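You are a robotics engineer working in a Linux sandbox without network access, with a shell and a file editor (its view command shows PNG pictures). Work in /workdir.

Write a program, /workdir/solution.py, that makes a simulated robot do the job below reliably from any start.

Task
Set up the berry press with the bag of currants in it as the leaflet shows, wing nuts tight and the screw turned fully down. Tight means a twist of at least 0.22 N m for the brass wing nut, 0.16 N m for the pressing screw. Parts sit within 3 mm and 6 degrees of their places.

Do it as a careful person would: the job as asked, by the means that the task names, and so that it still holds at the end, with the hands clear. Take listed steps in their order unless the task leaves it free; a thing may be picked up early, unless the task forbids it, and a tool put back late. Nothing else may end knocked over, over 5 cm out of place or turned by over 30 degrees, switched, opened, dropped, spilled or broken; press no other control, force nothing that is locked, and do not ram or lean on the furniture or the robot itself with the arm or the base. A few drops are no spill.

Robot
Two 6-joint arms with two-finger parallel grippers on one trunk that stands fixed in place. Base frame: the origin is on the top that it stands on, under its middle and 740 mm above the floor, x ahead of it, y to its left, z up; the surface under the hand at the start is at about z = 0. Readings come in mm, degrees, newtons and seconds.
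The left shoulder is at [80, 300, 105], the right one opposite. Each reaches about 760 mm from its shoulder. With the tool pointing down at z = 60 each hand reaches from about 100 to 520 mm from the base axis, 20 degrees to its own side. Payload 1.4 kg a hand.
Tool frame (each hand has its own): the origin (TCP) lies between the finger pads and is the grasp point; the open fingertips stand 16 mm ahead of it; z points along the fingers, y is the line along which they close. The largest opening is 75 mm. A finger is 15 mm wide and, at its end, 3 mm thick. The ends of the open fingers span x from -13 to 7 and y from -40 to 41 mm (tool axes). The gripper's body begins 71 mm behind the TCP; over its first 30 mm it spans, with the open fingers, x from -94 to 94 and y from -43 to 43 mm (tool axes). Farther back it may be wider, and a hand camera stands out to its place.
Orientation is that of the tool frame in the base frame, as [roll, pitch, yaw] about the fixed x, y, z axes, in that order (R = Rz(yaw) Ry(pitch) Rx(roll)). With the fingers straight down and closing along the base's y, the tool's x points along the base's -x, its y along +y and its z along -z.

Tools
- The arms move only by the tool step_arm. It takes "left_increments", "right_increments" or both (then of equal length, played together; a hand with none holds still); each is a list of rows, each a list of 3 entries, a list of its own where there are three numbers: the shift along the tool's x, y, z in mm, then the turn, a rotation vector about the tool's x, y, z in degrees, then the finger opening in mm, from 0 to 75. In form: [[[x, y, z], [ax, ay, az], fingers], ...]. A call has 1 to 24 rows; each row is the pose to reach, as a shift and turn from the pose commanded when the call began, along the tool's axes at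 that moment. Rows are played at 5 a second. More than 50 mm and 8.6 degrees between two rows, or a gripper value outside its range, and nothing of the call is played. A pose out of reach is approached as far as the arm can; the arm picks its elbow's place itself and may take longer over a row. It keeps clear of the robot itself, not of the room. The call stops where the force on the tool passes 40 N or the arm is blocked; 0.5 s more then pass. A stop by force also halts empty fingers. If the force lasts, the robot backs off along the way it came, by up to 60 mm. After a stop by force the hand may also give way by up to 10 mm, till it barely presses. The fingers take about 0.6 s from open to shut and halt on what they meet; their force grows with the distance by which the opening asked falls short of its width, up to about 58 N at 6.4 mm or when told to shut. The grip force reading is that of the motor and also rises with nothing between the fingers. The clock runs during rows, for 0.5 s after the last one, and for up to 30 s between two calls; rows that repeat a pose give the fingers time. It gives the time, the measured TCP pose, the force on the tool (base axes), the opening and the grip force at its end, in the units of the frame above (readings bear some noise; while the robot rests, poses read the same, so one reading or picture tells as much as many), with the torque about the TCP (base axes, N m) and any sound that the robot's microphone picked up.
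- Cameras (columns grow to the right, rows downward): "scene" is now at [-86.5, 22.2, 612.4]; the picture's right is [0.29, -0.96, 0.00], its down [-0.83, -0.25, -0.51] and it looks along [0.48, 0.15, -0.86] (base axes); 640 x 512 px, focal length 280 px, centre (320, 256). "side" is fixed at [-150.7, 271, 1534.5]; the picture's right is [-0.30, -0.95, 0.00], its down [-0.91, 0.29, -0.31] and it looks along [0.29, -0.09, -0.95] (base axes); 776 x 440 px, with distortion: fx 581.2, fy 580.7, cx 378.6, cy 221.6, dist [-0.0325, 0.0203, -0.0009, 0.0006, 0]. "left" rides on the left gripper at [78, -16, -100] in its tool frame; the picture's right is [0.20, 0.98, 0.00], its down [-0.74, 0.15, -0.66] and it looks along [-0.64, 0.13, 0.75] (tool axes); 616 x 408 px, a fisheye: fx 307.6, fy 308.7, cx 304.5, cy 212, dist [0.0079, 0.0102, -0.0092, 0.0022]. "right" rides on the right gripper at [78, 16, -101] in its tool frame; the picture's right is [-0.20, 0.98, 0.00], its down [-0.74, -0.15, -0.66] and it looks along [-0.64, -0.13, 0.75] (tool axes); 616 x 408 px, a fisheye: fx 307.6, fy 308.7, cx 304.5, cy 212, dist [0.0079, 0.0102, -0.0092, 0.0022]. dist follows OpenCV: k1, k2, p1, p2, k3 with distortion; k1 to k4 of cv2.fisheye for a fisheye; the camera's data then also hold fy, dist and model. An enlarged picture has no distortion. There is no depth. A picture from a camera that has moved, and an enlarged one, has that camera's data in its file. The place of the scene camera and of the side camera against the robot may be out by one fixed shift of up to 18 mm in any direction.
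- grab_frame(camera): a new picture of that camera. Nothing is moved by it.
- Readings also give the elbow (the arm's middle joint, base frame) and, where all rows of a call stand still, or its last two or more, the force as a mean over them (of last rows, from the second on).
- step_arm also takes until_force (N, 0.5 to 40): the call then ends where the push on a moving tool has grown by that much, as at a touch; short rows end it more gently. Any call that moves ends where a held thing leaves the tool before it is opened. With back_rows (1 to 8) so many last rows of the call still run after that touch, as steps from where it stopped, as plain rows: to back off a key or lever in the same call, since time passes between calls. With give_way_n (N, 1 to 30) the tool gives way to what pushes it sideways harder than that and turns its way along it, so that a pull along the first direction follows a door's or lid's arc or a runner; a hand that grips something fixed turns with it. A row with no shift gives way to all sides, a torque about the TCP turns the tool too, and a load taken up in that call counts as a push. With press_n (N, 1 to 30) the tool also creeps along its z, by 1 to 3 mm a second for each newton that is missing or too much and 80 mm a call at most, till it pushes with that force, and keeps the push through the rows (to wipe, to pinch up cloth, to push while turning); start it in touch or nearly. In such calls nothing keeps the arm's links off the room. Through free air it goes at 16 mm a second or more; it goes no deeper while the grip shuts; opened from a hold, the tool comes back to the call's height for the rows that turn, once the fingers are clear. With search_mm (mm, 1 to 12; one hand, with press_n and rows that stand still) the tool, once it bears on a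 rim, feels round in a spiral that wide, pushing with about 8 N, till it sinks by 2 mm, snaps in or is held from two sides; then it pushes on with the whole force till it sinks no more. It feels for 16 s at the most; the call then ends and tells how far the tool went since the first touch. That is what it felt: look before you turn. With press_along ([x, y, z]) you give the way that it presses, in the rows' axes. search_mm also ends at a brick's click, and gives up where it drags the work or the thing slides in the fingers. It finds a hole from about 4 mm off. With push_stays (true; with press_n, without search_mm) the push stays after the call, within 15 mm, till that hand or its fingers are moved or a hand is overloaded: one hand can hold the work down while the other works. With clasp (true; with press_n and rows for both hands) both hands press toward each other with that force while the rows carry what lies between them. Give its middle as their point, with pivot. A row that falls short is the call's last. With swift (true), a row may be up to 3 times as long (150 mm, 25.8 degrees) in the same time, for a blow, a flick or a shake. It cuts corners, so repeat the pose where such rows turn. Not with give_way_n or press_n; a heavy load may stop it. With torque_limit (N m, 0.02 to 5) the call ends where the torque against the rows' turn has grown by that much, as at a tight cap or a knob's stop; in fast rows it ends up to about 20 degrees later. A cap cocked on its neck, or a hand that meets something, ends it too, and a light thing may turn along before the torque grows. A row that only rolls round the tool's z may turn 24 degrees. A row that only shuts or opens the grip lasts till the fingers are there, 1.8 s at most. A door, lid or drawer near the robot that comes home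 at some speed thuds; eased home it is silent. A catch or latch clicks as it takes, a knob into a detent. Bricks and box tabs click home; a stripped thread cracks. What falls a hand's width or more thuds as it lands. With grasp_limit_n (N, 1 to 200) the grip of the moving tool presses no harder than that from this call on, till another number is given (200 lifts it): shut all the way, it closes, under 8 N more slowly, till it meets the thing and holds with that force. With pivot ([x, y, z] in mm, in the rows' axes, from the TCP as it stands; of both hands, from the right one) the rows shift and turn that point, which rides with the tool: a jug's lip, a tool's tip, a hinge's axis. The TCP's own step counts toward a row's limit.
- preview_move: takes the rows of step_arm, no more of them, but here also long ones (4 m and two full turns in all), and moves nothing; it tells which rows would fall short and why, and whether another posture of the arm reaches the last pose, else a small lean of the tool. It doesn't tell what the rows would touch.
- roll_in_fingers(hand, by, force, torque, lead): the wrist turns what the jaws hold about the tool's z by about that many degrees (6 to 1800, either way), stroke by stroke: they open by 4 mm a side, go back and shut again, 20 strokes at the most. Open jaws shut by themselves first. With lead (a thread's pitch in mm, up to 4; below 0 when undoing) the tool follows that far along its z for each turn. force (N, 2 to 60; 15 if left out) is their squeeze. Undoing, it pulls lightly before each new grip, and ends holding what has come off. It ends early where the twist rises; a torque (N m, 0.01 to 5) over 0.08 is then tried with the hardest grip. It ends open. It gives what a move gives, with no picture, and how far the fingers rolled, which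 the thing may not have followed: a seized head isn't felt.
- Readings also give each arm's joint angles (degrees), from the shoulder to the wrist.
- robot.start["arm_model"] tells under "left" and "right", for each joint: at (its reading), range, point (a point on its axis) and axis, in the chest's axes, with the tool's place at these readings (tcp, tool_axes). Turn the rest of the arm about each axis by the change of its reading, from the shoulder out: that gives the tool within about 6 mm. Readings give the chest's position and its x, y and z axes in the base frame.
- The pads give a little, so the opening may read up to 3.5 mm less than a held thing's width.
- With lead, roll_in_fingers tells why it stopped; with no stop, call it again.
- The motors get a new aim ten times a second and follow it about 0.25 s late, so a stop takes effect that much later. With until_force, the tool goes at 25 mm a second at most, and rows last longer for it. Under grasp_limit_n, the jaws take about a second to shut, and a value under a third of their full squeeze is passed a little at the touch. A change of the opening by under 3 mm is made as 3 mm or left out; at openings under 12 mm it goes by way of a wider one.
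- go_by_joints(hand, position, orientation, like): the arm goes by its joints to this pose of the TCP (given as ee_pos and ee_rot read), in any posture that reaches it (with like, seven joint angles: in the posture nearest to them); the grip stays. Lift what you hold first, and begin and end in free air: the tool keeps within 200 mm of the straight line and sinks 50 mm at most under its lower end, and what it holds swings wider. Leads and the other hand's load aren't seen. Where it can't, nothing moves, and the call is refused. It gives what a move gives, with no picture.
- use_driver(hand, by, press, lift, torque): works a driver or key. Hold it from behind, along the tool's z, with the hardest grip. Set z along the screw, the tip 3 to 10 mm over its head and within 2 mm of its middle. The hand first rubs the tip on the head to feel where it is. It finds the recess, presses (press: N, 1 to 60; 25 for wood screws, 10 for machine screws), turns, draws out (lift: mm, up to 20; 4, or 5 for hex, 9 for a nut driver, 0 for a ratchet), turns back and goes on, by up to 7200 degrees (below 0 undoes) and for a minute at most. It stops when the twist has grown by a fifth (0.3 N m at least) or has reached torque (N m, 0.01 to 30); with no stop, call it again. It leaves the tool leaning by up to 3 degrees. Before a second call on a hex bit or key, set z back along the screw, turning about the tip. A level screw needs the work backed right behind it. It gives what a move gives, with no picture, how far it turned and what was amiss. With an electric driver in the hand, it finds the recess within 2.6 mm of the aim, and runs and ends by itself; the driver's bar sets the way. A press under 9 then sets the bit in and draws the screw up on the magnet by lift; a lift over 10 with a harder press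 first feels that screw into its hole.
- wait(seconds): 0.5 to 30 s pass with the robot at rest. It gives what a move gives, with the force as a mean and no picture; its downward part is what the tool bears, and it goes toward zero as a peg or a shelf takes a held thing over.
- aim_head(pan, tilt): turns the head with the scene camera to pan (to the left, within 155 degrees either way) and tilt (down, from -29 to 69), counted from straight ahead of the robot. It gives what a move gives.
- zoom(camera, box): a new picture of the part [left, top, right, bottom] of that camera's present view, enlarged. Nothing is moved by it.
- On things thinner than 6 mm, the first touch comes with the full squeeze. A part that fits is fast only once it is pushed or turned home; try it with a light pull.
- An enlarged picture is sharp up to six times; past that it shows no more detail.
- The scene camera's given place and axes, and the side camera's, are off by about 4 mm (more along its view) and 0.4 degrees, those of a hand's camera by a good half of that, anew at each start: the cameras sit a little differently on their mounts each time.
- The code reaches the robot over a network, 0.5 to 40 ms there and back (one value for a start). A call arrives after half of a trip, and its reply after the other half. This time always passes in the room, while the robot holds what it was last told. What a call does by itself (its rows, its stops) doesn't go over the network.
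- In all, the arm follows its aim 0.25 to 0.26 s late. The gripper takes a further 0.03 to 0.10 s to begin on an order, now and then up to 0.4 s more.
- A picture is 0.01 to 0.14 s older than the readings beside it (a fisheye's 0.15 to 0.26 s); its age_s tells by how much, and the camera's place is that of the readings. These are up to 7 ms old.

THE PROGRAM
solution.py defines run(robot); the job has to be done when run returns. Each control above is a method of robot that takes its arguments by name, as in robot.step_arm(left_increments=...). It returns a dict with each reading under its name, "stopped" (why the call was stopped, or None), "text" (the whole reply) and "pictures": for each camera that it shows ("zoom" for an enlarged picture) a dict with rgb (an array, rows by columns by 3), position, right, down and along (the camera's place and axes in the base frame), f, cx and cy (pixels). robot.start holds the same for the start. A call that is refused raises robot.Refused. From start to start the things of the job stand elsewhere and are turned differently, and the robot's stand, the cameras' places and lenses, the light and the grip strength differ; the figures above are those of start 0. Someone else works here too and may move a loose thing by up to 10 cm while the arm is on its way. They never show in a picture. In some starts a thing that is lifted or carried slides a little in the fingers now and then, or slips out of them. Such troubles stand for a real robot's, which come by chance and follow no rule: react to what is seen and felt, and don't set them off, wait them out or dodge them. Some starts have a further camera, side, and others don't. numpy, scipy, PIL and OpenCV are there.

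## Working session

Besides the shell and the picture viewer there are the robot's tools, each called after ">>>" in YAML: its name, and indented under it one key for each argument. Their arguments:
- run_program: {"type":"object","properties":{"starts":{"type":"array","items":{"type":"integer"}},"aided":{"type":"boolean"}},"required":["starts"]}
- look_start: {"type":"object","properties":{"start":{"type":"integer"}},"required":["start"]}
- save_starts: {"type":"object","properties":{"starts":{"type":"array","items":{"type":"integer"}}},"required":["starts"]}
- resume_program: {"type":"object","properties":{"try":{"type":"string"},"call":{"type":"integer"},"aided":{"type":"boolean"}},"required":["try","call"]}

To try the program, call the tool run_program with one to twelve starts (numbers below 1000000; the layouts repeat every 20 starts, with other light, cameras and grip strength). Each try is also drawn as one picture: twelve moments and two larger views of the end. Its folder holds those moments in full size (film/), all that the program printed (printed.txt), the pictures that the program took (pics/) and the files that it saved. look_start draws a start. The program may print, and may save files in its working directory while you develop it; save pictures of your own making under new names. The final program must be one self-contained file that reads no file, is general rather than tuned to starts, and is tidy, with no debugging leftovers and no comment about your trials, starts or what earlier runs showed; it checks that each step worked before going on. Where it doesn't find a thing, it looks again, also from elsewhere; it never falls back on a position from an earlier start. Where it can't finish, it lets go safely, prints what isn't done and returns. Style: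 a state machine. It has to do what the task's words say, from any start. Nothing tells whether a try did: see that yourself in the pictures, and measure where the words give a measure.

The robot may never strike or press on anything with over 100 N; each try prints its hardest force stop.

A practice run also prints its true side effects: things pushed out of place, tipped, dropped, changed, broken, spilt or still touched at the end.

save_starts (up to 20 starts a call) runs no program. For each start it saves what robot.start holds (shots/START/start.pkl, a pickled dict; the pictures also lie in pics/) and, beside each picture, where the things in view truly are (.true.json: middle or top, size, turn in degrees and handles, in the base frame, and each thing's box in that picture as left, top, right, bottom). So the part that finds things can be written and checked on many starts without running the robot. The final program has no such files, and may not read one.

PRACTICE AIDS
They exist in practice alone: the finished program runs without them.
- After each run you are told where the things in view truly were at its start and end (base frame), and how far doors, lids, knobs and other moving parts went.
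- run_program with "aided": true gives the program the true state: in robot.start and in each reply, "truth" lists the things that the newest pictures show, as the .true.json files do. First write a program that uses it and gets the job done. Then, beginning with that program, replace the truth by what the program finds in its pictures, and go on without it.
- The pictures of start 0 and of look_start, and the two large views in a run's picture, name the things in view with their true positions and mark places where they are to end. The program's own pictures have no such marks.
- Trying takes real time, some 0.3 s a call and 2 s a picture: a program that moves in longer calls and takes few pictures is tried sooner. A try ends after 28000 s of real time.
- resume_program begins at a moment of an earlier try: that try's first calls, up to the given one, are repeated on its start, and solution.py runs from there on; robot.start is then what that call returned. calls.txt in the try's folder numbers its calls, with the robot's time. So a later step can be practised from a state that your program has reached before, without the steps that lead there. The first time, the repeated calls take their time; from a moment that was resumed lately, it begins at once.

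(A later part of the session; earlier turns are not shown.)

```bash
            if self.resistance() > needed or wrap(start - self.bearing()) > 25 or self.rig.nudge(hand, 3.5 * tangent):
                break
        tight = self.resistance() > needed
        self.rig.relax(hand)
        self.turned(wrap(start - self.bearing()), SCREW_PITCH, 4)
        if not tight:
            self.turning.drags += [self.turning.drag] * 5
            self.look_at_thread()
            return self.stir
        self.rig.line(hand, self.around(self.bearing() + 25), 40)
        return self.leave

    # ---- when something has gone wrong, and at the end

    def recover(self):
        hand = self.hand
        if hand and self.belief.held_by(hand):
            if not self.gripping():
                self.rig.pause(1)
                return self.hunt
            self.look(SLIP)
            if self.way is CORRECTION:
                return self.release
            return self.set_aside if self.troubles[self.step.title] % 3 == 0 else self.carry
        if hand and not self.rig.parked(hand):
            self.rig.relax(hand)
            self.rig.grip(hand, min(self.rig.gap[hand] + 20, WIDE_OPEN))
            self.rig.nudge(hand, (0, 0, 15))
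        if self.name in self.belief.places and self.name not in self.done.values():
            if self.move:
                self.banned.append((self.move.hand, self.move.grasp))
            self.park()
            if not self.eyes.glance(self.name, on_top(self.name, 3, 10)):
                return self.hunt
        return self.plan

    def set_aside(self):
        """Put the held part down on the table, to take it afresh."""
        self.banned.append((self.hand, self.move.grasp))
        move = plan_rest(self.belief, self.name, self.hand, self.move.grasp)
        if move:
            self.move, self.way = move, SET_DOWN
        return self.carry

    def give_up(self):
        if self.hand and self.belief.held_by(self.hand) and self.gripping():
            self.set_aside()
            self.carry()
            self.fit()
            self.release()
        return self.finish

    def finish(self):
        for hand in SIDE:
            if self.belief.held_by(hand):
                self.rig.grip(hand, WIDE_OPEN)
                del self.belief.places[self.belief.held_by(hand)]
        self.park()
        return self.report

    def report(self):
        undone = [step.title for step in STEPS
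                  if step.title not in self.done or self.astray(step, self.done[step.title]) > 3 / PLACE_SHIFT]
        print("Not done: " + ", ".join(undone) if undone else "The press is set up.")


def run(robot):
    Job(robot).run()
E
python3 - <<'E'
p='src/a_geometry.py'; s=open(p).read()
s=s.replace("import itertools\nfrom dataclasses import dataclass\n","import itertools\nfrom collections import Counter\nfrom dataclasses import dataclass, field\n")
open(p,'w').write(s)

p='src/b_shapes.py'; s=open(p).read()
s=s.replace('''    rests: tuple = (HERE,)
''','''    rests: tuple = (HERE,)
    squeeze: float = 60
    clarity: float = 1
''')
s=s.replace('''"purple", 0),''','''"purple", 0, squeeze=20, clarity=0.8),''')
s=s.replace("(shift(z=6.6) @ turn(X, 86),)),","(shift(z=6.6) @ turn(X, 86),), clarity=0.85),")
s=s.replace("None, 0, ()),","None, 0, (shift(z=3.5) @ turn(X, 86.4),)),")
s=s.replace("(17.8, 6.1), (17.8, 28)","(18.1, 6.1), (18.1, 28)")
s=s.replace('''def kind_of(name):''','''THINGS = ("press", "holder", "half 1", "half 2", "bag", "disc", "yoke", "grid", "screw", "nut 1", "nut 2", "pin 1", "pin 2")


def kind_of(name):''').replace('''for z in (0, 480)])])


THINGS''','''for z in (0, 480)])])
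THINGS''')
open(p,'w').write(s)

p='src/d_belief.py'; s=open(p).read()
s=s.replace('''    def held_by(''','''    @property
    def missing(self):
        return [name for name in THINGS if name not in self.places]

    def held_by(''')
open(p,'w').write(s)

p='src/e_planner.py'; s=open(p).read()
s=s.replace("family(shift(z=58), 17, 10, round=True)","family(shift(z=58), 17, 10, round=True)")
s=s.replace("family(shift(z=11), 35.6, 8, round=True)","family(shift(z=11), 37, 8, round=True)")
s=s.replace('''        self.belief, self.hand = belief, hand
        clouds''','''        self.belief, self.hand = belief, hand
        self.floor = TALLEST_PART if belief.missing and above_all else -2
        clouds''').replace("def __init__(self, belief, hand, without=()):","def __init__(self, belief, hand, without=(), above_all=False):")
s=s.replace('''        room = centres[..., 2] - radii + 2
''','''        room = centres[..., 2] - radii - self.floor
        room[:, :10] = self.FAR
''')
s=s.replace("TRAVEL_CLEARANCE = 12\n","TRAVEL_CLEARANCE = 12\nTALLEST_PART = 92\n")
a=s.index("@dataclass\nclass Move:"); b=s.index("def free_spots(")
s=s[:a]+'''@dataclass
class Move:
    """One carrying of a thing: the turn that names its pose for the grasp, and the pose in which it ends."""
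    hand: str
    grasp: Grasp
    symmetry: np.ndarray
    seat: np.ndarray
    lift: float
    cost: float
    final: bool = True


def raised(poses, heights):
    """Tracks that come straight down on to each of the poses."""
    return shift(z=heights) @ poses[:, None]


def plan_move(belief, name, tracks, in_place, banned):
    """The best next move of a thing toward one of the tracks: straight there, or to a place to regrasp it."""
    kind, grasps = kind_of(name), grasps_of(name.split()[0])
    lift = 0 if in_place else 45 if belief.places[name].parent == "holder" else 25
    own = np.array([grasp.cost for grasp in grasps])
    turns = symmetries(kind)
    rooms = {hand: Room(belief, hand, [name]) for hand in SIDE}
    if in_place:
        turns = inv(belief.pose(name)) @ shift(*belief.pose(name)[:3, 3] - tracks[0, -1, :3, 3]) @ tracks[:, -1]
        turns = symmetries(kind)[[abs(wrap(yaw_of(symmetries(kind)) - yaw)).argmin() for yaw in yaw_of(turns)]]
    starts = raised(belief.pose(name) @ turns, [lift, 0])
    picks = {hand: stances(belief, hand, starts, grasps, rooms[hand]) + own for hand in SIDE}
    for hand, grasp in banned:
        picks[hand][:, [other is grasp for other in grasps]] += 1.5

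    def best(hand, tracks, places):
        totals = picks[hand].min(0) + places.min(0)
        column = totals.argmin()
        row = picks[hand][:, column].argmin()
        return Move(hand, grasps[column], turns[row], tracks[row if in_place else places[:, column].argmin(), -1],
                    lift, totals[column])

    blind = np.array([3 * (name == "bag" and grasp.lean > 32) for grasp in grasps])
    places = {hand: stances(belief, hand, tracks, grasps, rooms[hand]) + blind for hand in SIDE}
    choice = min((best(hand, tracks, places[hand]) for hand in SIDE), key=lambda move: move.cost)
    if choice.cost > 5.5 and not in_place:
        rests = free_spots(belief, name)
        stops = np.array([raised(rest @ turns, [25, 0]) for rest in rests])
        rough = {hand: stances(belief, hand, stops.reshape(-1, 2, 4, 4), grasps).reshape(len(rests), len(turns), -1).min(1)
                 for hand in SIDE}
        first = np.min([rough[hand] + picks[hand].min(0) for hand in SIDE], (0, 2))
        second = np.min([rough[hand] + own + places[hand].min(0) for hand in SIDE], (0, 2))
        for stop in stops[np.argsort(first + second)[:8]]:
            there = {hand: stances(belief, hand, stop, grasps, rooms[hand]) for hand in SIDE}
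            move = min((best(hand, stop, there[hand]) for hand in SIDE), key=lambda move: move.cost)
            onward = min((there[hand].min(0) + own + places[hand].min(0)).min() for hand in SIDE)
            move.cost, move.final = 2.5 + 0.5 * move.cost + onward, False
            choice = min(choice, move, key=lambda move: move.cost)
    return choice if np.isfinite(choice.cost) else None


def plan_rest(belief, name, hand, grasp):
    """A move that sets the held thing down on the table, or None."""
    rests = (free_spots(belief, name)[:, None] @ symmetries(kind_of(name))).reshape(-1, 4, 4)
    costs = stances(belief, hand, raised(rests, [25, 0]), [grasp], Room(belief, hand))[:, 0]
    return Move(hand, grasp, HERE, rests[costs.argmin()], 25, costs.min(), False) if np.isfinite(costs.min()) else None


'''+s[b:]
s=s.replace("yaws = turn(Z, np.arange(0, kind.period or 1, 30))","yaws = turn(Z, np.arange(0, 360 if tilt_of(kind.rests[0]) else kind.period or 1, 30))")
s=s.replace("return joints[Room(belief, hand).clearance(","return joints[Room(belief, hand, above_all=True).clearance(")
s=s.rstrip('\n')+'''


NUT_OPENING, ENTRY_HEIGHT = 54, 28
STIR_RADIUS, BAR_LEAD = 35, 18
MOST_STROKES, MOST_STIRS = 45, 70


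@dataclass
class Turning:
    """How a hand goes round a thread: its tool's pose at bearing zero, and the torques met while it ran freely.

    With a radius the tool keeps its orientation and circles; without, it swings from the first bearing to the last.
    """
    hand: str
    tool: np.ndarray
    radius: float = 0
    first: float = 0
    last: float = 0
    drags: list = field(default_factory=list)

    @property
    def drag(self):
        return np.clip(np.median(self.drags or [0.1]), 0.03, 0.2)

    def tools(self, centre, bearings, out=0):
        if self.radius:
            return centre @ turn(Z, bearings) @ shift(self.radius + out) @ turn(Z, -bearings) @ self.tool
        return centre @ turn(Z, bearings) @ self.tool

    def bearing(self, part, tool):
        frame = tool @ inv(self.tool)
        if self.radius:
            return np.degrees(np.arctan2(*(frame[:2, 3] - part[:2, 3])[::-1]))
        return self.last + wrap(yaw_of(frame) - self.last)


def heading(hand, pose):
    return np.degrees(np.arctan2(*(pose[:2, 3] - shoulder(hand)[:2, 3])[::-1]))


def plan_strokes(belief, name, travel):
    """The hand and lean that swing farthest round a nut, all the way down."""
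    centres = shift(*belief.pose(name)[:3, 3]) @ shift(z=[0, -travel])[:, None]
    options = []
    for hand in SIDE:
        room = Room(belief, hand, [name])
        bearings = heading(hand, centres[0, 0]) + np.arange(80, -81, -4)
        for lean in (24, 32, 40):
            turning = Turning(hand, Grasp(shift(z=4.5), lean, 0, 0).tool)
            joints = belief.joints_for(hand, turning.tools(centres, bearings))
            free = (joint_room(joints) > 5).all(0)
            if free.any():
                free[free] = (room.clearance(joints[:, free].reshape(-1, 6), NUT_OPENING).reshape(2, -1) > 0).all(0)
            for start, end in np.flatnonzero(np.diff(np.r_[0, free, 0])).reshape(-1, 2):
                options.append((min(4 * (end - start), 124) - lean / 2, start, end, bearings, turning))
    score, start, end, bearings, turning = max(options, key=lambda option: option[0], default=[0] * 5)
    if score < 60:
        raise Trouble("no hand can swing round the nut")
    turning.first, turning.last = bearings[start], bearings[end - 1]
    return turning


def plan_stirring(belief, name, travel):
    """The hand and orientation with which the fingertips best go round with the screw's bar, all the way down."""
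    centres = shift(*belief.pose(name)[:3, 3]) @ shift(z=[ENTRY_HEIGHT, -travel])[:, None]
    options = []
    for hand in SIDE:
        room = Room(belief, hand, [name])
        for aside, lean in itertools.product((0, -25, 25), (32, 40, 48)):
            tool = shift(z=BAR_HEIGHT - 11) @ turn(Z, heading(hand, centres[0, 0]) + aside) @ Grasp(HERE, lean, 0, 0).tool
            turning = Turning(hand, tool, STIR_RADIUS)
            joints = belief.joints_for(hand, turning.tools(centres, np.arange(0, 360, 30))).reshape(-1, 6)
            cost = joint_cost(joints) + (lean / 40) ** 2 + norm(centres[0, 0, :2, 3] - shoulder(hand)[:2, 3]) / 300
            if np.isfinite(cost) and room.clearance(joints, 0).min() > 3:
                options.append((cost, turning))
    if not options:
        raise Trouble("no hand can go round with the screw")
    return min(options, key=lambda option: option[0])[1]
'''
s=s.replace('''        return [grasp for skew in (-24, 0, 24) for grasp in
                family(shift(z=2) @ turn(Z, skew), 21, 9, (skew / 24) ** 2, round=True)]''','''        grasps = [grasp for skew in (-24, 0, 24) for grasp in
                  family(shift(z=2) @ turn(Z, skew), 21, 9, (skew / 24) ** 2, round=True)]
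        return grasps + family(shift(z=6) @ across, 43, 7, 1.5)''')
s=s.replace('''WIDE_OPEN = 75
''','''WIDE_OPEN = 75
''',1)
s=s.replace('''def park_joints(hand):''','''class Trouble(Exception):
    """Something did not go as it should."""


def park_joints(hand):''')
open(p,'w').write(s)

p='src/f_rig.py'; s=open(p).read()
s=s.replace('''class Trouble(Exception):
    """Something did not go as it should."""


''','')
s=s.replace('''            self.take(self.robot.step_arm(**{hand + "_increments": rows}, **options))
''','''            try:
                self.take(self.robot.step_arm(**{hand + "_increments": rows}, **options))
            except self.robot.Refused as refusal:
                raise Trouble(f"a move was refused: {refusal}") from refusal
''')
s=s.replace('''or "press_n" in options ''','')
s=s.replace("self.settle(hand, 0.75)","self.settle(hand)").replace("self.settle(hand, 0.45)","self.settle(hand)")
a=s.index("    def settle("); b=s.index("    def line(")
s=s[:a]+'''    def offset(self, hand):
        """Where the tool truly is, less where it is read to be."""
        return self.belief.pose(hand)[:3, 3] - self.read[hand][:3, 3]

    def settle(self, hand):
        """In free air, where the tool rests shows where its command aims, but for the scatter of friction."""
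        error = untwist(inv(self.aim[hand]) @ self.read[hand])
        self.aim[hand] = self.aim[hand] @ twist(np.interp(norm(error[:3]), (1, 4), (0.45, 0.8)) * error)

'''+s[b:]
s=s.replace("route = Room(self.belief, hand).route(joints, gap, load)","route = Room(self.belief, hand, above_all=above_all).route(joints, gap, load)").replace("def go(self, hand, joints):","def go(self, hand, joints, above_all=False):")
s=s.replace("self.go(hand, park_joints(hand))","self.go(hand, park_joints(hand), True)")
s=s.replace('''    def picture(self, camera):''','''    def pause(self, seconds):
        self.take(self.robot.wait(seconds=seconds))

    def picture(self, camera):''')
open(p,'w').write(s)

p='src/g_eyes.py'; s=open(p).read()
s=s.replace("GOOD_MATCH, SURE_MATCH = 0.42, 0.55\n","GOOD_MATCH, SURE_MATCH = 0.42, 0.55\nSWEEP = ((450, 180), (480, 450), (330, 680), (100, 600), (250, 420), (150, 150))\n")
a=s.index("    def measure("); b=s.index("    def glance(")
s=s[:a]+'''    def absorb(self, found, pose, slopes, noise):
        noise = noise + np.linalg.inv(found.information + 1e-4 * np.eye(6))
        self.belief.observe(slopes, untwist(inv(pose) @ found.pose), noise)

    def measure(self, picture, name, doubt=None, least=GOOD_MATCH):
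        """Refine a thing's place from a picture. With doubt, it may have moved that much. Says if it was seen."""
        before = self.belief.covariance.copy()
        if doubt is not None:
            self.belief.loosen(name, doubt)
        match = self.match(picture, name)
        if match[0] is None or match[0].quality < least * kind_of(name).clarity:
            self.belief.covariance = before
            return False
        self.absorb(*match)
        return True

    def follow(self, picture, name, doubt, most):
        """Measure a thing that has moved little, as a rule, but may have moved more."""
        clarity = kind_of(name).clarity
        before, matches = self.belief.covariance.copy(), []
        for sigmas, handicap in ((np.zeros(6) if doubt is None else doubt, 0), (most, 0.06)):
            self.belief.loosen(name, sigmas)
            match = self.match(picture, name)
            quality = match[0].quality - handicap if match[0] else 0
            matches.append((quality, sigmas, match))
            self.belief.covariance = before.copy()
            if quality > 0.62 * clarity:
                break
        quality, sigmas, match = max(matches, key=lambda entry: entry[0])
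        if quality < GOOD_MATCH * clarity:
            return False
        self.belief.loosen(name, sigmas)
        self.absorb(*match)
        return True

'''+s[b:]
s=s.replace('''            if found and found.quality >= SURE_MATCH:
                matches.append((score + found.quality, pose, picture))''','''            if found and found.quality >= SURE_MATCH * kind.clarity:
                matches.append((score + found.quality, pose, picture))''')
s=s.replace('''        self.belief.put(name, "table", pose, on_top(name, 5, 5))
        self.measure(picture, name)
''','''        self.belief.put(name, "table", pose, on_top(name, 5, 5))
        match = self.match(picture, name)
        self.belief.loosen(name, on_top(name, 40, 20))
        self.absorb(*match)
''')
s=s.replace('''        if name == "holder":
            self.look_into_holder()
        return True
''','''        if name == "holder":
            self.look_into_holder(picture if picture.camera != "scene" else
                                  self.rig.close_up(self.belief.middle(name) + (0, 0, 20), 100))
        return True

    def identify_missing(self, views):
        for name in THINGS:
            if name in self.belief.missing and ("holder" in self.belief.places or not name.startswith("pin")):
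                self.identify(name, views)

    def look_down(self, hand, point):
        """Look for the missing things round a point of the table, with a hand's camera."""
        for joints in viewpoints(self.belief, hand, point, 330, (0, 0))[:1]:
            self.rig.go(hand, joints, above_all=True)
            picture = self.rig.picture(hand)
            for name in self.belief.places:
                if name in THINGS and norm(self.belief.middle(name) - point) < 250:
                    self.measure(picture, name, least=SURE_MATCH)
            self.identify_missing([self.top_view(picture, point, 170)])
''')
a=s.index("    def look_into_holder("); b=s.index("    def table_views(")
s=s[:a]+'''    def look_into_holder(self, picture):
        """Find the pins in their holes, and the screw if it stands in its own."""
        pins = [name for name in self.belief.missing if name.startswith("pin")]
        for hole in PIN_HOLES:
            if pins:
                self.stand_in_holder(pins[0], hole)
                if self.measure(picture, pins[0]):
                    pins.pop(0)
                else:
                    del self.belief.places[pins[0]]
        if "screw" in self.belief.missing:
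            qualities = {}
            for yaw in range(0, 180, 30):
                self.stand_in_holder("screw", SCREW_HOLE, yaw)
                found = self.match(picture, "screw")[0]
                qualities[yaw] = found.quality if found else 0
            self.stand_in_holder("screw", SCREW_HOLE, max(qualities, key=qualities.get))
            if not self.measure(picture, "screw", least=0.65):
                del self.belief.places["screw"]
        self.measure(picture, "holder")

'''+s[b:]
a=s.index("        views = self.table_views()\n")
s=s[:a]+"        self.identify_missing(self.table_views())\n"
s=s.replace('''                if name in THINGS and norm(''','''                if name in THINGS and norm(''')
s=s.replace('''            self.identify_missing([self.top_view(picture, point, 170)])
''','''            if "holder" in self.belief.places and norm(self.belief.middle("holder") - point) < 250:
                self.look_into_holder(picture)
            self.identify_missing([self.top_view(picture, point, 170)])
''')
open(p,'w').write(s)
p='src/i_job.py'; s=open(p).read()
s=s.replace('''                    self.rig.go(hand, joints)
                    self.eyes.measure(self.rig.picture(hand), "press")''','''                    self.rig.go(hand, joints, above_all=True)
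                    self.eyes.measure(self.rig.picture(hand), "press")''')
open(p,'w').write(s)
E
python3 build.py; python3 -c "import sol"; python3 - <<'E'
from offl import *
P=np.array([T[:2,3] for s in range(20) for n,T in truth(s).items() if n not in('leaflet','basin')])
print(P.min(0),P.max(0)); print(sorted(P[:,0].round())[:12]); print(sorted(P[:,1].round())[:8],sorted(P[:,1].round())[-8:])
print([truth(s)['basin'][:2,3].round().tolist() for s in range(20) if 'basin' in truth(s)])
print([(s,[n for n in PARTS if n not in truth(s)]) for s in range(20) if [n for n in PARTS if n not in truth(s)]])
E
```

```text
[  68. -670.] [587.77 670.  ]
[np.float64(68.0), np.float64(89.0), np.float64(96.0), np.float64(101.0), np.float64(122.0), np.float64(126.0), np.float64(129.0), np.float64(130.0), np.float64(133.0), np.float64(134.0), np.float64(134.0), np.float64(137.0)]
[np.float64(-670.0), np.float64(-666.0), np.float64(-644.0), np.float64(-622.0), np.float64(-610.0), np.float64(-573.0), np.float64(-568.0), np.float64(-555.0)] [np.float64(546.0), np.float64(553.0), np.float64(581.0), np.float64(587.0), np.float64(608.0), np.float64(645.0), np.float64(656.0), np.float64(670.0)]
[[640.0, 380.0], [690.0, 530.0], [690.0, 430.0], [690.0, 230.0], [690.0, 530.0], [690.0, 430.0], [640.0, 480.0], [690.0, 530.0], [690.0, 430.0], [690.0, 530.0], [690.0, 330.0], [690.0, 430.0], [690.0, 430.0]]
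[]
```

```bash
cd /workdir/dev && ls && wc -l src/* && cat cfg.json && cat build.py && cat x_dev.py
```

```text
build.py
c1.py
c10.py
c11.py
c2.py
c3.py
c4.py
c5.py
c6.py
c7.py
c8.py
c9.py
calcore.py
calposes.pkl
calshapes.py
cfg.json
col.pkl
k0.py
k1.py
kin.py
lg
o1.txt
o2.txt
offl.py
offl2.py
old_helpers.py
ov.py
p_bag.json
p_base.json
p_disc.json
p_grid.json
p_half.json
p_holder.json
p_nut.json
p_pin.json
p_screw.json
p_yoke.json
sheet.py
sol.py
src
src_bak1
t1.py
t10.py
t11.py
t2.py
t3.py
t4.py
t5.py
t6.py
t7.py
t8.py
t9.py
tr
x_collect.py
x_dev.py
x_exp.py
   174 src/a_geometry.py
   198 src/b_shapes.py
   309 src/c_vision.py
   140 src/d_belief.py
   363 src/e_planner.py
   145 src/f_rig.py
   181 src/g_eyes.py
    68 src/h_places.py
   519 src/i_job.py
  2097 total
{"draw":1,"stop":11,"state":"exp","states":["calibrate","plan","approach","grasp","carry","fit","release","hunt","search"]}
import glob,sys
src=''.join(open(f).read() for f in sorted(glob.glob('/workdir/dev/src/*.py')))
open('/workdir/dev/sol.py','w').write(src)
if len(sys.argv)>1:
    extra=''.join('\n'+open('/workdir/dev/'+f).read() for f in sys.argv[1:] if f!='final')
    open('/workdir/solution.py','w').write(src+extra)
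# ======================= development hooks
import pickle as _pk, time as _tm, glob as _gl, os as _os, sys as _sys, types as _ty, traceback as _tb, json as _js
np.set_printoptions(precision=1,suppress=True,linewidth=200)
_CFG=_js.load(open('/workdir/dev/cfg.json'))
_LOG=open('log.txt','w',buffering=1); _S={'n':0,'t':0.,'pic':0}
def log(*a): print(f"[{_S['n']} {_S['t']:.0f}]",*a,file=_LOG)
def _f(v): return ' '.join(f'{x:.1f}' for x in v)
class _Proxy:
    def __init__(s,r): s._r=r; s.start=r.start; s.Refused=r.Refused
    def __getattr__(s,k):
        def call(**a):
            r=getattr(s._r,k)(**a); _S['n']+=1
            _S['t']=r.get('time',_S['t'])
            if r.get('truth'): _S['truth']=r['truth']
            if k not in('grab_frame','zoom','aim_head'):
                h=a.get('hand') or ('left' if 'left_increments' in a else 'right'); rows=a.get(h+'_increments')
                opt=' '.join(f'{x}={np.round(y,2) if not isinstance(y,str) else y}' for x,y in a.items() if not x.endswith('increments'))
                extra=[l for l in r['text'].split('\n') if l and not l.startswith(('left_','right_','time','chest','head','left joints allow','right joints allow'))]
                log('  >',k,h[0],(f'{len(rows)}r {_f(rows[-1][0])} | {_f(rows[-1][1])} g{rows[-1][2]:.0f}' if rows else ''),opt or '','@',_f(r[h+'_ee_pos']),'F',_f(r[h+'_ft_force']),'M',' '.join(f'{x:.2f}' for x in r[h+'_moment']),'gap',r[h+'_finger_gap'],r[h+'_grasp_force'],(r['stopped'] or '')[:130],' / '.join(l for l in extra if not l.startswith(('stopped in','stops so far')))[:300])
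            return r
        return call
def _draw(eyes,pic,name,tag):
    b=eyes.belief; im=pic.rgb.copy()
    if name in b.places:
        T=inv(b.eye(pic))@b.pose(name); f=Fit(pic,kind_of(name).shape,T,np.zeros((6,6)),eyes.cover(pic,name))
        for u,v in f.trace(T)[1].round().astype(int): im[v,u]=(0,255,255)
    _os.makedirs('ov',exist_ok=True); cv2.imwrite(f"ov/{_S['n']:04d}_{name.replace(' ','')}_{tag}.jpg",im[:,:,::-1],[1,92])
_m0,_me0=Eyes.match,Eyes.measure
def _match(s,p,n):
    r=_m0(s,p,n); _S['m']=r; return r
def _measure(s,p,n,*a,**k):
    ok=_me0(s,p,n,*a,**k); f,pose=_S['m'][:2]; b=s.belief; par=b.places[n].parent
    c=shift(*kind_of(n).shape.centre)
    log('    see',p.camera[0],n,'OK' if ok else 'NO',f'q{f.quality:.2f} n{f.points} inn {_f(untwist(inv(pose@c)@f.pose@c))}' if f else '',f'| on {par} {_f(b.value(n))}',f"| press {_f(untwist(b.relative(n,'press')))}" if 'press' in b.places and n!='press' and norm(b.relative(n,'press')[:2,3])<125 else f'| at {_f(b.pose(n)[:3,3])}')
    if _CFG.get('draw'): _draw(s,p,n,'ok' if ok else 'no')
    return ok
Eyes.match,Eyes.measure=_match,_measure
class _P(_pk.Pickler):
    def persistent_id(s,o):
        if isinstance(o,_Proxy): return 'robot'
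        if isinstance(o,type) and globals().get(o.__name__) is o and o.__module__==__name__: return 'c:'+o.__name__
class _U(_pk.Unpickler):
    def persistent_load(s,i): return s.robot if i=='robot' else globals()[i[2:]]
def _save(job,state):
    _os.makedirs('st',exist_ok=True); rig=job.rig; reply=rig.reply; rig.reply={k:v for k,v in reply.items() if k!='pictures'}
    view=rig.view; v=Picture.__new__(Picture); v.__dict__.update({k:x for k,x in view.__dict__.items() if k not in('image','edges')}); v.rgb=None; rig.view=v
    with open(f"st/{_S['n']:04d}_{_S['t']:.2f}_{state}.pkl",'wb') as f: _P(f).dump(job)
    rig.reply,rig.view=reply,view
def _wrap_state(name):
    f0=getattr(Job,name)
    def f(s,*a):
        if not a and not _S.get('depth'):
            if _S.get('saved')!=_S['n']: _save(s,name); _S['saved']=_S['n']
            m=s.move
            log('==',name,'|',STEPS[len(s.done)].title if len(s.done)<len(STEPS) else 'END',s.name,(f'{m.hand} lean {m.grasp.lean} w{m.grasp.width} cost {m.cost:.1f} final {m.final}' if m and name=='approach' else ''),f'wall {_tm.time()-_S["w"]:.0f}')
            if name=='plan' and len(s.done)>=_CFG.get('stop',99): return None
        try: return f0(s,*a)
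        except Trouble as e: log('!! Trouble',e); raise
    f.__name__=name; setattr(Job,name,f)
for _n in _CFG['states']:
    if hasattr(Job,_n): _wrap_state(_n)
def run(robot):
    _S['w']=_tm.time(); r=_Proxy(robot); t=robot.start['time']; _S['t']=t
    try:
        if t<0.5: job=Job(r); job.run()
        else:
            start=_os.getcwd().split('_start')[-1].split('_')[0]; best=None
            for f in sorted(_gl.glob(f'/workdir/runs/*_start{start}/st/*.pkl')+_gl.glob(f'/workdir/runs/*_start{start}_*/st/*.pkl')):
                n,tt,state=_os.path.basename(f)[:-4].split('_',2)
                if abs(float(tt)-t)<0.35:
                    u=_U(open(f,'rb')); u.robot=r; j=u.load()
                    d=sum(norm(j.rig.read[h][:3,3]-robot.start[h+'_ee_pos']) for h in SIDE if h+'_ee_pos' in robot.start)+abs(float(tt)-t)
                    if best is None or d<=best[0]: best=(d,f,j,int(n),state)
            d,f,job,_S['n'],state=best; log('resumed',f,d); state=_CFG.get('state') or state
            for k,v in _CFG.get('set',{}).items(): job.__dict__.setdefault(k,eval(v))
            job.begin=getattr(job,state) if hasattr(job,state) else _ty.MethodType(globals()[state],job); b=job.begin; del job.begin
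            Job.begin=lambda s:b(); job.run()
    except Exception as e: log(_tb.format_exc()); print(repr(e)[:200])
    print('done',list(job.done),f"sim {_S['t']:.0f} wall {_tm.time()-_S['w']:.0f} calls {_S['n']}")
```

```bash
cd /workdir/dev && cat src/a_geometry.py src/b_shapes.py
```

```text
"""Set up the berry press with its bag of currants, in the order of the leaflet.

The things are found by matching models of their edges to the cameras' pictures. One Kalman
filter holds their places together with the errors of both arms and of the cameras. A planner
picks the hand, the grasp and the way, and a state machine works through the leaflet and checks
each step before it goes on. Lengths are in mm and angles in degrees.
"""
import itertools
from collections import Counter
from dataclasses import dataclass, field
from functools import cache, cached_property

import cv2
import numpy as np
from scipy.spatial import ConvexHull, cKDTree
from scipy.spatial.transform import Rotation

# ---------------------------------------------------------------------------------- poses

X, Y, Z = range(3)
HERE = np.eye(4)


def shift(x=0.0, y=0.0, z=0.0):
    x, y, z = np.broadcast_arrays(x, y, z)
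    pose = np.zeros(x.shape + (4, 4)) + HERE
    pose[..., :3, 3] = np.stack([x, y, z], -1)
    return pose


def turn(axis, degrees):
    angle = np.radians(degrees)
    pose = np.zeros(np.shape(angle) + (4, 4)) + HERE
    i, j = (axis + 1) % 3, (axis + 2) % 3
    pose[..., i, i] = pose[..., j, j] = np.cos(angle)
    pose[..., j, i] = np.sin(angle)
    pose[..., i, j] = -pose[..., j, i]
    return pose


def twist(vector):
    """The pose of six numbers: a shift and a rotation vector."""
    vector = np.asarray(vector, float)
    pose = shift(vector[..., 0], vector[..., 1], vector[..., 2])
    rotation = Rotation.from_rotvec(np.radians(vector[..., 3:]).reshape(-1, 3))
    pose[..., :3, :3] = rotation.as_matrix().reshape(vector.shape[:-1] + (3, 3))
    return pose


def untwist(pose):
    rotation = Rotation.from_matrix(pose[..., :3, :3].reshape(-1, 3, 3)).as_rotvec()
    return np.concatenate([pose[..., :3, 3], np.degrees(rotation).reshape(pose.shape[:-2] + (3,))], -1)


def inv(pose):
    result = np.zeros(pose.shape) + HERE
    result[..., :3, :3] = pose[..., :3, :3].swapaxes(-1, -2)
    result[..., :3, 3:] = -result[..., :3, :3] @ pose[..., :3, 3:]
    return result


def apply(pose, points):
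    return np.asarray(points, float) @ pose[..., :3, :3].swapaxes(-1, -2) + pose[..., None, :3, 3]


def norm(vectors):
    return np.linalg.norm(vectors, axis=-1)


def wrap(angle, period=360):
    return (angle + period / 2) % period - period / 2


def yaw_of(pose):
    return np.degrees(np.arctan2(pose[..., 1, 0], pose[..., 0, 0]))


def tilt_of(pose):
    return np.degrees(np.arccos(np.clip(pose[..., 2, 2], -1, 1)))


# ---------------------------------------------------------------------------------- the arms

SIDE = {"left": 1, "right": -1}
LOWEST = np.array([-148, -88, 2, -88, -88, -118.0])
HIGHEST = np.array([148, 118, 175, 88, 88, 118.0])
UPPER_ARM, FOREARM, FOREARM_RISE, WRIST = 264, 245, 60, 74
DOWN = turn(Y, 180)
FLANGE_TO_TOOL = shift(-44, 0, -166.3) @ DOWN
FINGERTIP = 15.5
JOINT_AXES = (Z, Y, Y, Y, X, Z)
LINK_WEIGHTS = ((1, 12.8, (0, 0, 132)), (2, 9.8, (122, 0, 55)), (3, 4.5, (20, 0, -60)),
                (4, 3.4, (0, 0, -10)), (5, 6.9, (0, 0, -70)))


def shoulder(hand):
    return shift(60, 300 * SIDE[hand], 105)


def links(base, joints):
    """The frames of the six links and of the tool."""
    offsets = (HERE, shift(20), shift(z=UPPER_ARM), shift(FOREARM, 0, FOREARM_RISE), shift(z=-WRIST), HERE)
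    frames, frame = [], base
    for i, zero in enumerate((0, 0, 90, 90, 0, 0)):
        frame = frame @ offsets[i] @ turn(JOINT_AXES[i], joints[..., i] - zero)
        frames.append(frame)
    return frames + [frame @ FLANGE_TO_TOOL]


def solve(base, tool):
    """The joint angles that put the tool at a pose; NaN where it is too far."""
    flange = inv(base) @ tool @ inv(FLANGE_TO_TOOL)
    wrist = flange[..., :3, 3]
    swing = np.degrees(np.arctan2(wrist[..., 1], wrist[..., 0]))
    rest = turn(Z, -swing) @ flange
    pitch = np.arctan2(rest[..., 0, 2], rest[..., 2, 2])
    out = norm(wrist[..., :2]) - 20 + WRIST * np.sin(pitch)
    up = wrist[..., 2] + WRIST * np.cos(pitch)
    forearm = np.hypot(FOREARM, FOREARM_RISE)
    cosine = (out ** 2 + up ** 2 - UPPER_ARM ** 2 - forearm ** 2) / (2 * UPPER_ARM * forearm)
    bend = np.arccos(np.where(abs(cosine) < 1, cosine, np.nan))
    lift = np.degrees(np.arctan2(out, up) - np.arctan2(forearm * np.sin(bend), UPPER_ARM + forearm * np.cos(bend)))
    elbow = np.degrees(bend + np.arctan2(FOREARM_RISE, FOREARM))
    return np.stack([swing, lift, elbow, np.degrees(pitch) + 180 - lift - elbow,
                     -np.degrees(np.arcsin(np.clip(rest[..., 1, 2], -1, 1))),
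                     np.degrees(np.arctan2(rest[..., 1, 0], rest[..., 1, 1]))], -1)


def joint_room(joints):
    """Degrees left to the nearest joint limit, an all but straight elbow counting as one."""
    room = np.minimum((np.minimum(joints - LOWEST, HIGHEST - joints)).min(-1), joints[..., 2] - 30)
    return np.nan_to_num(room, nan=-90)


def gravity_torques(joints):
    frames = links(HERE, joints)
    torques = np.zeros(joints.shape)
    for link, weight, centre in LINK_WEIGHTS:
        point = apply(frames[link], [centre])[..., 0, :]
        for j in range(1, min(link, 4) + 1):
            lever, axis = point - frames[j][..., :3, 3], frames[j][..., :3, JOINT_AXES[j]]
            torques[..., j] += weight / 1000 * (axis[..., 1] * lever[..., 0] - axis[..., 0] * lever[..., 1])
    return torques


def camera_mount(hand):
    return np.array([78.0, -16 * SIDE[hand], -100])


@cache
def arm_balls(hand, gap):
    """Balls that cover an arm: for each link, rows of x, y, z and radius."""
    def chain(start, end, count):
        return np.linspace(start, end, count)

    tool = [chain((-44, 0, -166, 34), (-44, 0, -100, 34), 4), chain((-30, 0, -125, 10), (*camera_mount(hand), 10), 8),
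            [(*camera_mount(hand), 19)]]
    tool += [chain((x, -36, -80, 15), (x, 36, -80, 15), 5) for x in (-80, -56, -32, -8)]
    for side in (1, -1):
        for z, back, radius, count in ((13.5, -5, 2, 4), (8, -9, 2.5, 4), (1, -14, 3.5, 4), (-8, -20, 5, 4),
                                       (-20, -30, 7, 4), (-35, -42, 9.5, 4), (-52, -52, 12, 4), (-68, -62, 14, 4)):
            y = side * (gap / 2 + radius)
            tool.append(chain((10 - radius, y, z, radius), (back, y, z, radius), count))
    return {0: chain((0, 0, -70, 48), (10, 0, 0, 52), 3), 1: chain((0, 0, 40, 44), (0, 0, UPPER_ARM, 48), 7),
            2: chain((20, 0, 50, 44), (FOREARM, 0, FOREARM_RISE, 42), 7),
            3: np.array([(0, 0, -40, 42), (55, 0, -70, 38), (55, 0, -35, 38)]), 6: np.vstack(tool)}


def balls_at(hand, gap, frames, first_link=0):
    """The centres and radii of an arm's balls, the tool's coming last."""
    balls = {link: rows for link, rows in arm_balls(hand, round(gap)).items() if link >= first_link}
    centres = np.concatenate([apply(frames[link], rows[:, :3]) for link, rows in balls.items()], -2)
    return centres, np.concatenate([rows[:, 3] for rows in balls.values()])


# ---------------------------------------------------------------------------------- shapes


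def lathe(profile, pose=HERE, sides=24, arc=None):
    """A solid turned about z from a profile of (radius, z) corners, listed anticlockwise."""
    profile = np.array(profile, float)
    count = len(profile)
    angles = np.radians(np.linspace(*arc, sides + 1) if arc else np.arange(sides) * 360 / sides)
    radii = np.maximum(profile[:, 0] * 2 / (1 + np.cos((angles[1] - angles[0]) / 2)), 1e-4)
    corners = np.stack([np.outer(np.cos(angles), radii), np.outer(np.sin(angles), radii),
                        np.tile(profile[:, 1], (len(angles), 1))], -1).reshape(-1, 3)
    faces = []
    for i, j in itertools.product(range(sides), range(count)):
        a, b, k = i * count, (i + 1) % len(angles) * count, (j + 1) % count
        faces += [(a + j, b + j, b + k), (a + j, b + k, a + k)]
    if arc:
        last = sides * count
        for j in range(1, count - 1):
            faces += [(0, j, j + 1), (last, last + j + 1, last + j)]
    return apply(pose, corners), np.array(faces)


def tube(inner, outer, bottom, top, pose=HERE, sides=24, arc=None):
    return lathe([(inner, bottom), (outer, bottom), (outer, top), (inner, top)], pose, sides, arc)


def hull(corners, pose=HERE):
    corners = np.array(corners, float)
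    shell = ConvexHull(corners)
    faces = shell.simplices.copy()
    a, b, c = corners[faces].swapaxes(0, 1)
    inward = (np.cross(b - a, c - a) * shell.equations[:, :3]).sum(1) < 0
    faces[inward] = faces[inward, ::-1]
    return apply(pose, corners), faces


def box(xs, ys, zs, pose=HERE):
    return hull(list(itertools.product(xs, ys, zs)), pose)


def ball(radius, pose):
    return lathe([(radius * np.sin(a), -radius * np.cos(a)) for a in np.linspace(0, np.pi, 10)], pose, 18)


class Shape:
    """A triangle mesh of solids, with the edges that can show in a picture."""

    def __init__(self, solids):
        starts = np.cumsum([0] + [len(corners) for corners, _ in solids])
        self.corners = np.vstack([corners for corners, _ in solids])
        faces = np.vstack([faces + start for (_, faces), start in zip(solids, starts)])
        a, b, c = self.corners[faces].swapaxes(0, 1)
        normals = np.cross(b - a, c - a)
        real = norm(normals) > 5e-3
        self.faces, self.areas = faces[real], norm(normals[real]) / 2
        self.normals = normals[real] / (2 * self.areas[:, None])
        self.centre = (self.corners.min(0) + self.corners.max(0)) / 2
        self.radius = norm(self.corners - self.centre).max()

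    @cached_property
    def edges(self):
        """Rows of two corners, the two faces that meet there, and whether they meet sharply."""
        meeting = {}
        for index, face in enumerate(self.faces.tolist()):
            for pair in itertools.combinations(sorted(face), 2):
                meeting.setdefault(pair, []).append(index)
        edges = np.array([(*pair, *faces) for pair, faces in meeting.items() if len(faces) == 2])
        cosine = (self.normals[edges[:, 2]] * self.normals[edges[:, 3]]).sum(1)
        return np.c_[edges, cosine < 0.85][cosine < 0.9995]

    @cache
    def cloud(self, spacing):
        """Points spread over the surface."""
        random = np.random.default_rng(0)
        count = int(6 * self.areas.sum() / spacing ** 2) + 50
        faces = self.faces[random.choice(len(self.faces), count, p=self.areas / self.areas.sum())]
        points = (self.corners[faces] * random.dirichlet((1, 1, 1), count)[..., None]).sum(1)
        return points[np.unique(np.round(points / spacing), axis=0, return_index=True)[1]]


POST_SPACING, POST_TOP, POST_SHOULDER = 100, 176.2, 143.9
TRAY_FLOOR, RECESS_FLOOR = 35.2, 29.6
LUG_SPACING, TOP_LUG = 71.7, 79.2
GRID_HEIGHT, HALF_HEIGHT, PIN_SHAFT, YOKE_EYE, YOKE_HUB = 16, 90, 62.6, 14, 18
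HOLDER_TOP, HOLDER_FLOOR = 40, 6
PIN_HOLES, SCREW_HOLE = (shift(28, -38), shift(-28, -38)), shift(0, 29)
BAR_HEIGHT = 77.1


def press_solids():
    solids = [box((-58.5, 58.5), (-121.2, 121.2), (1, 9.7)),
              lathe([(0, 27.6), (55, 27.6), (55, 32.5), (84.9, 32.5), (84.9, TRAY_FLOOR), (52.8, TRAY_FLOOR),
                     (52.8, RECESS_FLOOR), (0, RECESS_FLOOR)], sides=56),
              tube(82.9, 86.8, 32.3, 50.4, sides=52, arc=(-170.1, 170.1)),
              box((-115, -80), (-16.6, 16.6), (32.6, 35.1))]
    for side in (1, -1):
        solids += [box((-115, -82.9), (14.2 * side, 16.6 * side), (35.1, 47.3)),
                   lathe([(0, 9.7), (12.8, 9.7), (12.8, 41.3), (8.8, 41.3), (8.8, POST_SHOULDER), (5.8, POST_SHOULDER),
                          (5.8, POST_TOP), (0, POST_TOP)], shift(0, side * POST_SPACING))]
        solids += [tube(0, 3.3, 9.6, 10.6, shift(x, side * 108), 12) for x in (46, -46)]
    return solids


def grid_solids():
    slats = [box((x - 5.3, x + 5.3), (-length, length), (0.2, GRID_HEIGHT - 0.2))
             for x, length in ((0, 45), (29, 33.4), (-29, 33.4))]
    return [tube(42.7, 51.4, 0, GRID_HEIGHT, sides=48)] + slats


def half_solids():
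    solids = [box((53, 59.4), (-9.6, 9.6), (0, HALF_HEIGHT), turn(Z, 22.26 * (k - 3.5))) for k in range(8)]
    for band in (24, 60.1):
        solids.append(tube(60, 61.7, band, band + 19.1, sides=24, arc=(-88.8, 88.8)))
        for side, lug in ((-1, band - 0.2), (1, band + 10)):
            solids += [tube(5.2, 7.9, lug, lug + 9.1, shift(0, side * LUG_SPACING), 16),
                       box((5.9, 8.8), (side * 60, side * 69.7), (lug + 0.1, lug + 9))]
    return solids


def yoke_solids():
    solids = [tube(8.5, 16.9, 0, YOKE_HUB, sides=32)]
    for end in turn(Z, [0, 180]):
        solids += [tube(6.4, 13.9, 0, YOKE_EYE, end @ shift(0, POST_SPACING), 32),
                   box((-8.4, 8.4), (12.9, 90), (0.1, 13.5), end)]
    return solids


def nut_solids():
    wing = [(x, y, z) for x, z in ((9, 0.5), (20.9, 11.9), (20.5, 19.5), (15.3, 22), (9, 11.5)) for y in (-2.2, 2.2)]
    return [tube(6.1, 10.5, 0, 12)] + [hull(wing, end) for end in turn(Z, [0, 180])]


def screw_solids():
    return [lathe([(0, 0), (5.3, 0), (6.7, 1.4), (6.7, 68.1), (11.9, 68.1), (11.9, 86), (0, 86)]),
            tube(0, 5.9, -52.4, 52.4, shift(z=BAR_HEIGHT) @ turn(Y, 90)),
            ball(8.2, shift(52.4, 0, BAR_HEIGHT)), ball(8.2, shift(-52.4, 0, BAR_HEIGHT))]


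def holder_solids():
    holes = [tube(0, radius, HOLDER_TOP - 0.2, HOLDER_TOP + 0.1, hole)
             for radius, hole in ((8.5, SCREW_HOLE), (4.35, PIN_HOLES[0]), (4.35, PIN_HOLES[1]))]
    return [box((-41.7, 41.7), (-54.7, 54.7), (0, HOLDER_TOP))] + holes


def foot_solids():
    outline = [(sx * x, sy * y, z) for x, y in ((35.2, 93.5), (29, 99.7))
               for sx in (1, -1) for sy in (1, -1) for z in (-0.1, 0)]
    return [hull(outline)] + [tube(0, 2.8, -0.05, 0.05, shift(x, y), 12) for x in (20, -20) for y in (50, 90, -50, -90)]


@cache
def gripper_shape(gap):
    """The fingers and the gripper's body, a little larger than they are."""
    finger = [(12, -1, 18), (-9, -1, 18), (11, 5, 18), (-9, 5, 18), (11, 22, -42), (-55, 24, -42), (-64, -1, -45),
              (11, -1, -68), (11, 31, -68), (-70, 31, -68), (-70, -1, -68)]
    return Shape([hull((np.array(finger) + (0, gap / 2, 0)) * (1, side, 1)) for side in (1, -1)]
                 + [box((-90, 16), (-65, 65), (-100, -64))])


@dataclass(frozen=True, eq=False)
class Kind:
    """A sort of thing: its shape, colour, turn that leaves it the same (0: any) and ways to lie on the table."""
    shape: Shape
    colour: str
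    period: int
    rests: tuple = (HERE,)
    squeeze: float = 60
    clarity: float = 1


KINDS = {
    "press": Kind(Shape(press_solids()), "green", 360),
    "grid": Kind(Shape(grid_solids()), None, 180),
    "half": Kind(Shape(half_solids()), "dark", 360),
    "pin": Kind(Shape([lathe([(0, 0), (3.5, 0), (3.5, PIN_SHAFT), (7.4, PIN_SHAFT), (7.4, 80.5), (6, 82), (0, 82)])]),
                None, 0, (shift(z=3.5) @ turn(X, 86.4),)),
    "bag": Kind(Shape([lathe([(0, 0), (44.9, 0), (46, 10), (46, 47.8), (7.2, 55.8), (9.2, 73), (0, 73)], sides=48)]),
                "purple", 0, squeeze=20, clarity=0.8),
    "disc": Kind(Shape([lathe([(0, 0), (51.4, 0), (51.4, 6.1), (18.1, 6.1), (18.1, 28), (0, 28)], sides=48)]),
                 "green", 0),
    "yoke": Kind(Shape(yoke_solids()), "green", 180),
    "nut": Kind(Shape(nut_solids()), "brass", 180),
    "screw": Kind(Shape(screw_solids()), "steel", 180, (shift(z=6.6) @ turn(X, 86),), clarity=0.85),
    "holder": Kind(Shape(holder_solids()), None, 360),
    "foot": Kind(Shape(foot_solids()), "steel", 180),
    "leaflet": Kind(Shape([hull([(x, y, z) for x, z in ((0, 0), (3, 0), (140, 265), (143, 264)) for y in (-210, 210)])]),
                    "pale", 360),
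    "basin": Kind(Shape([lathe([(0, 0), (58, 0), (80, 20), (95, 50), (105, 86), (0, 86)], sides=40)]), "pale", 0),
}
MAST = Shape([tube(0, 50, 0, 15), hull([(x - z * 0.29, y, z) for x in (-28, 28) for y in (-28, 28) for z in (0, 480)])])
THINGS = ("press", "holder", "half 1", "half 2", "bag", "disc", "yoke", "grid", "screw", "nut 1", "nut 2", "pin 1", "pin 2")


def kind_of(name):
    """Things are named by their kind, and with a number where there are two."""
    return KINDS[name.split()[0]]
```

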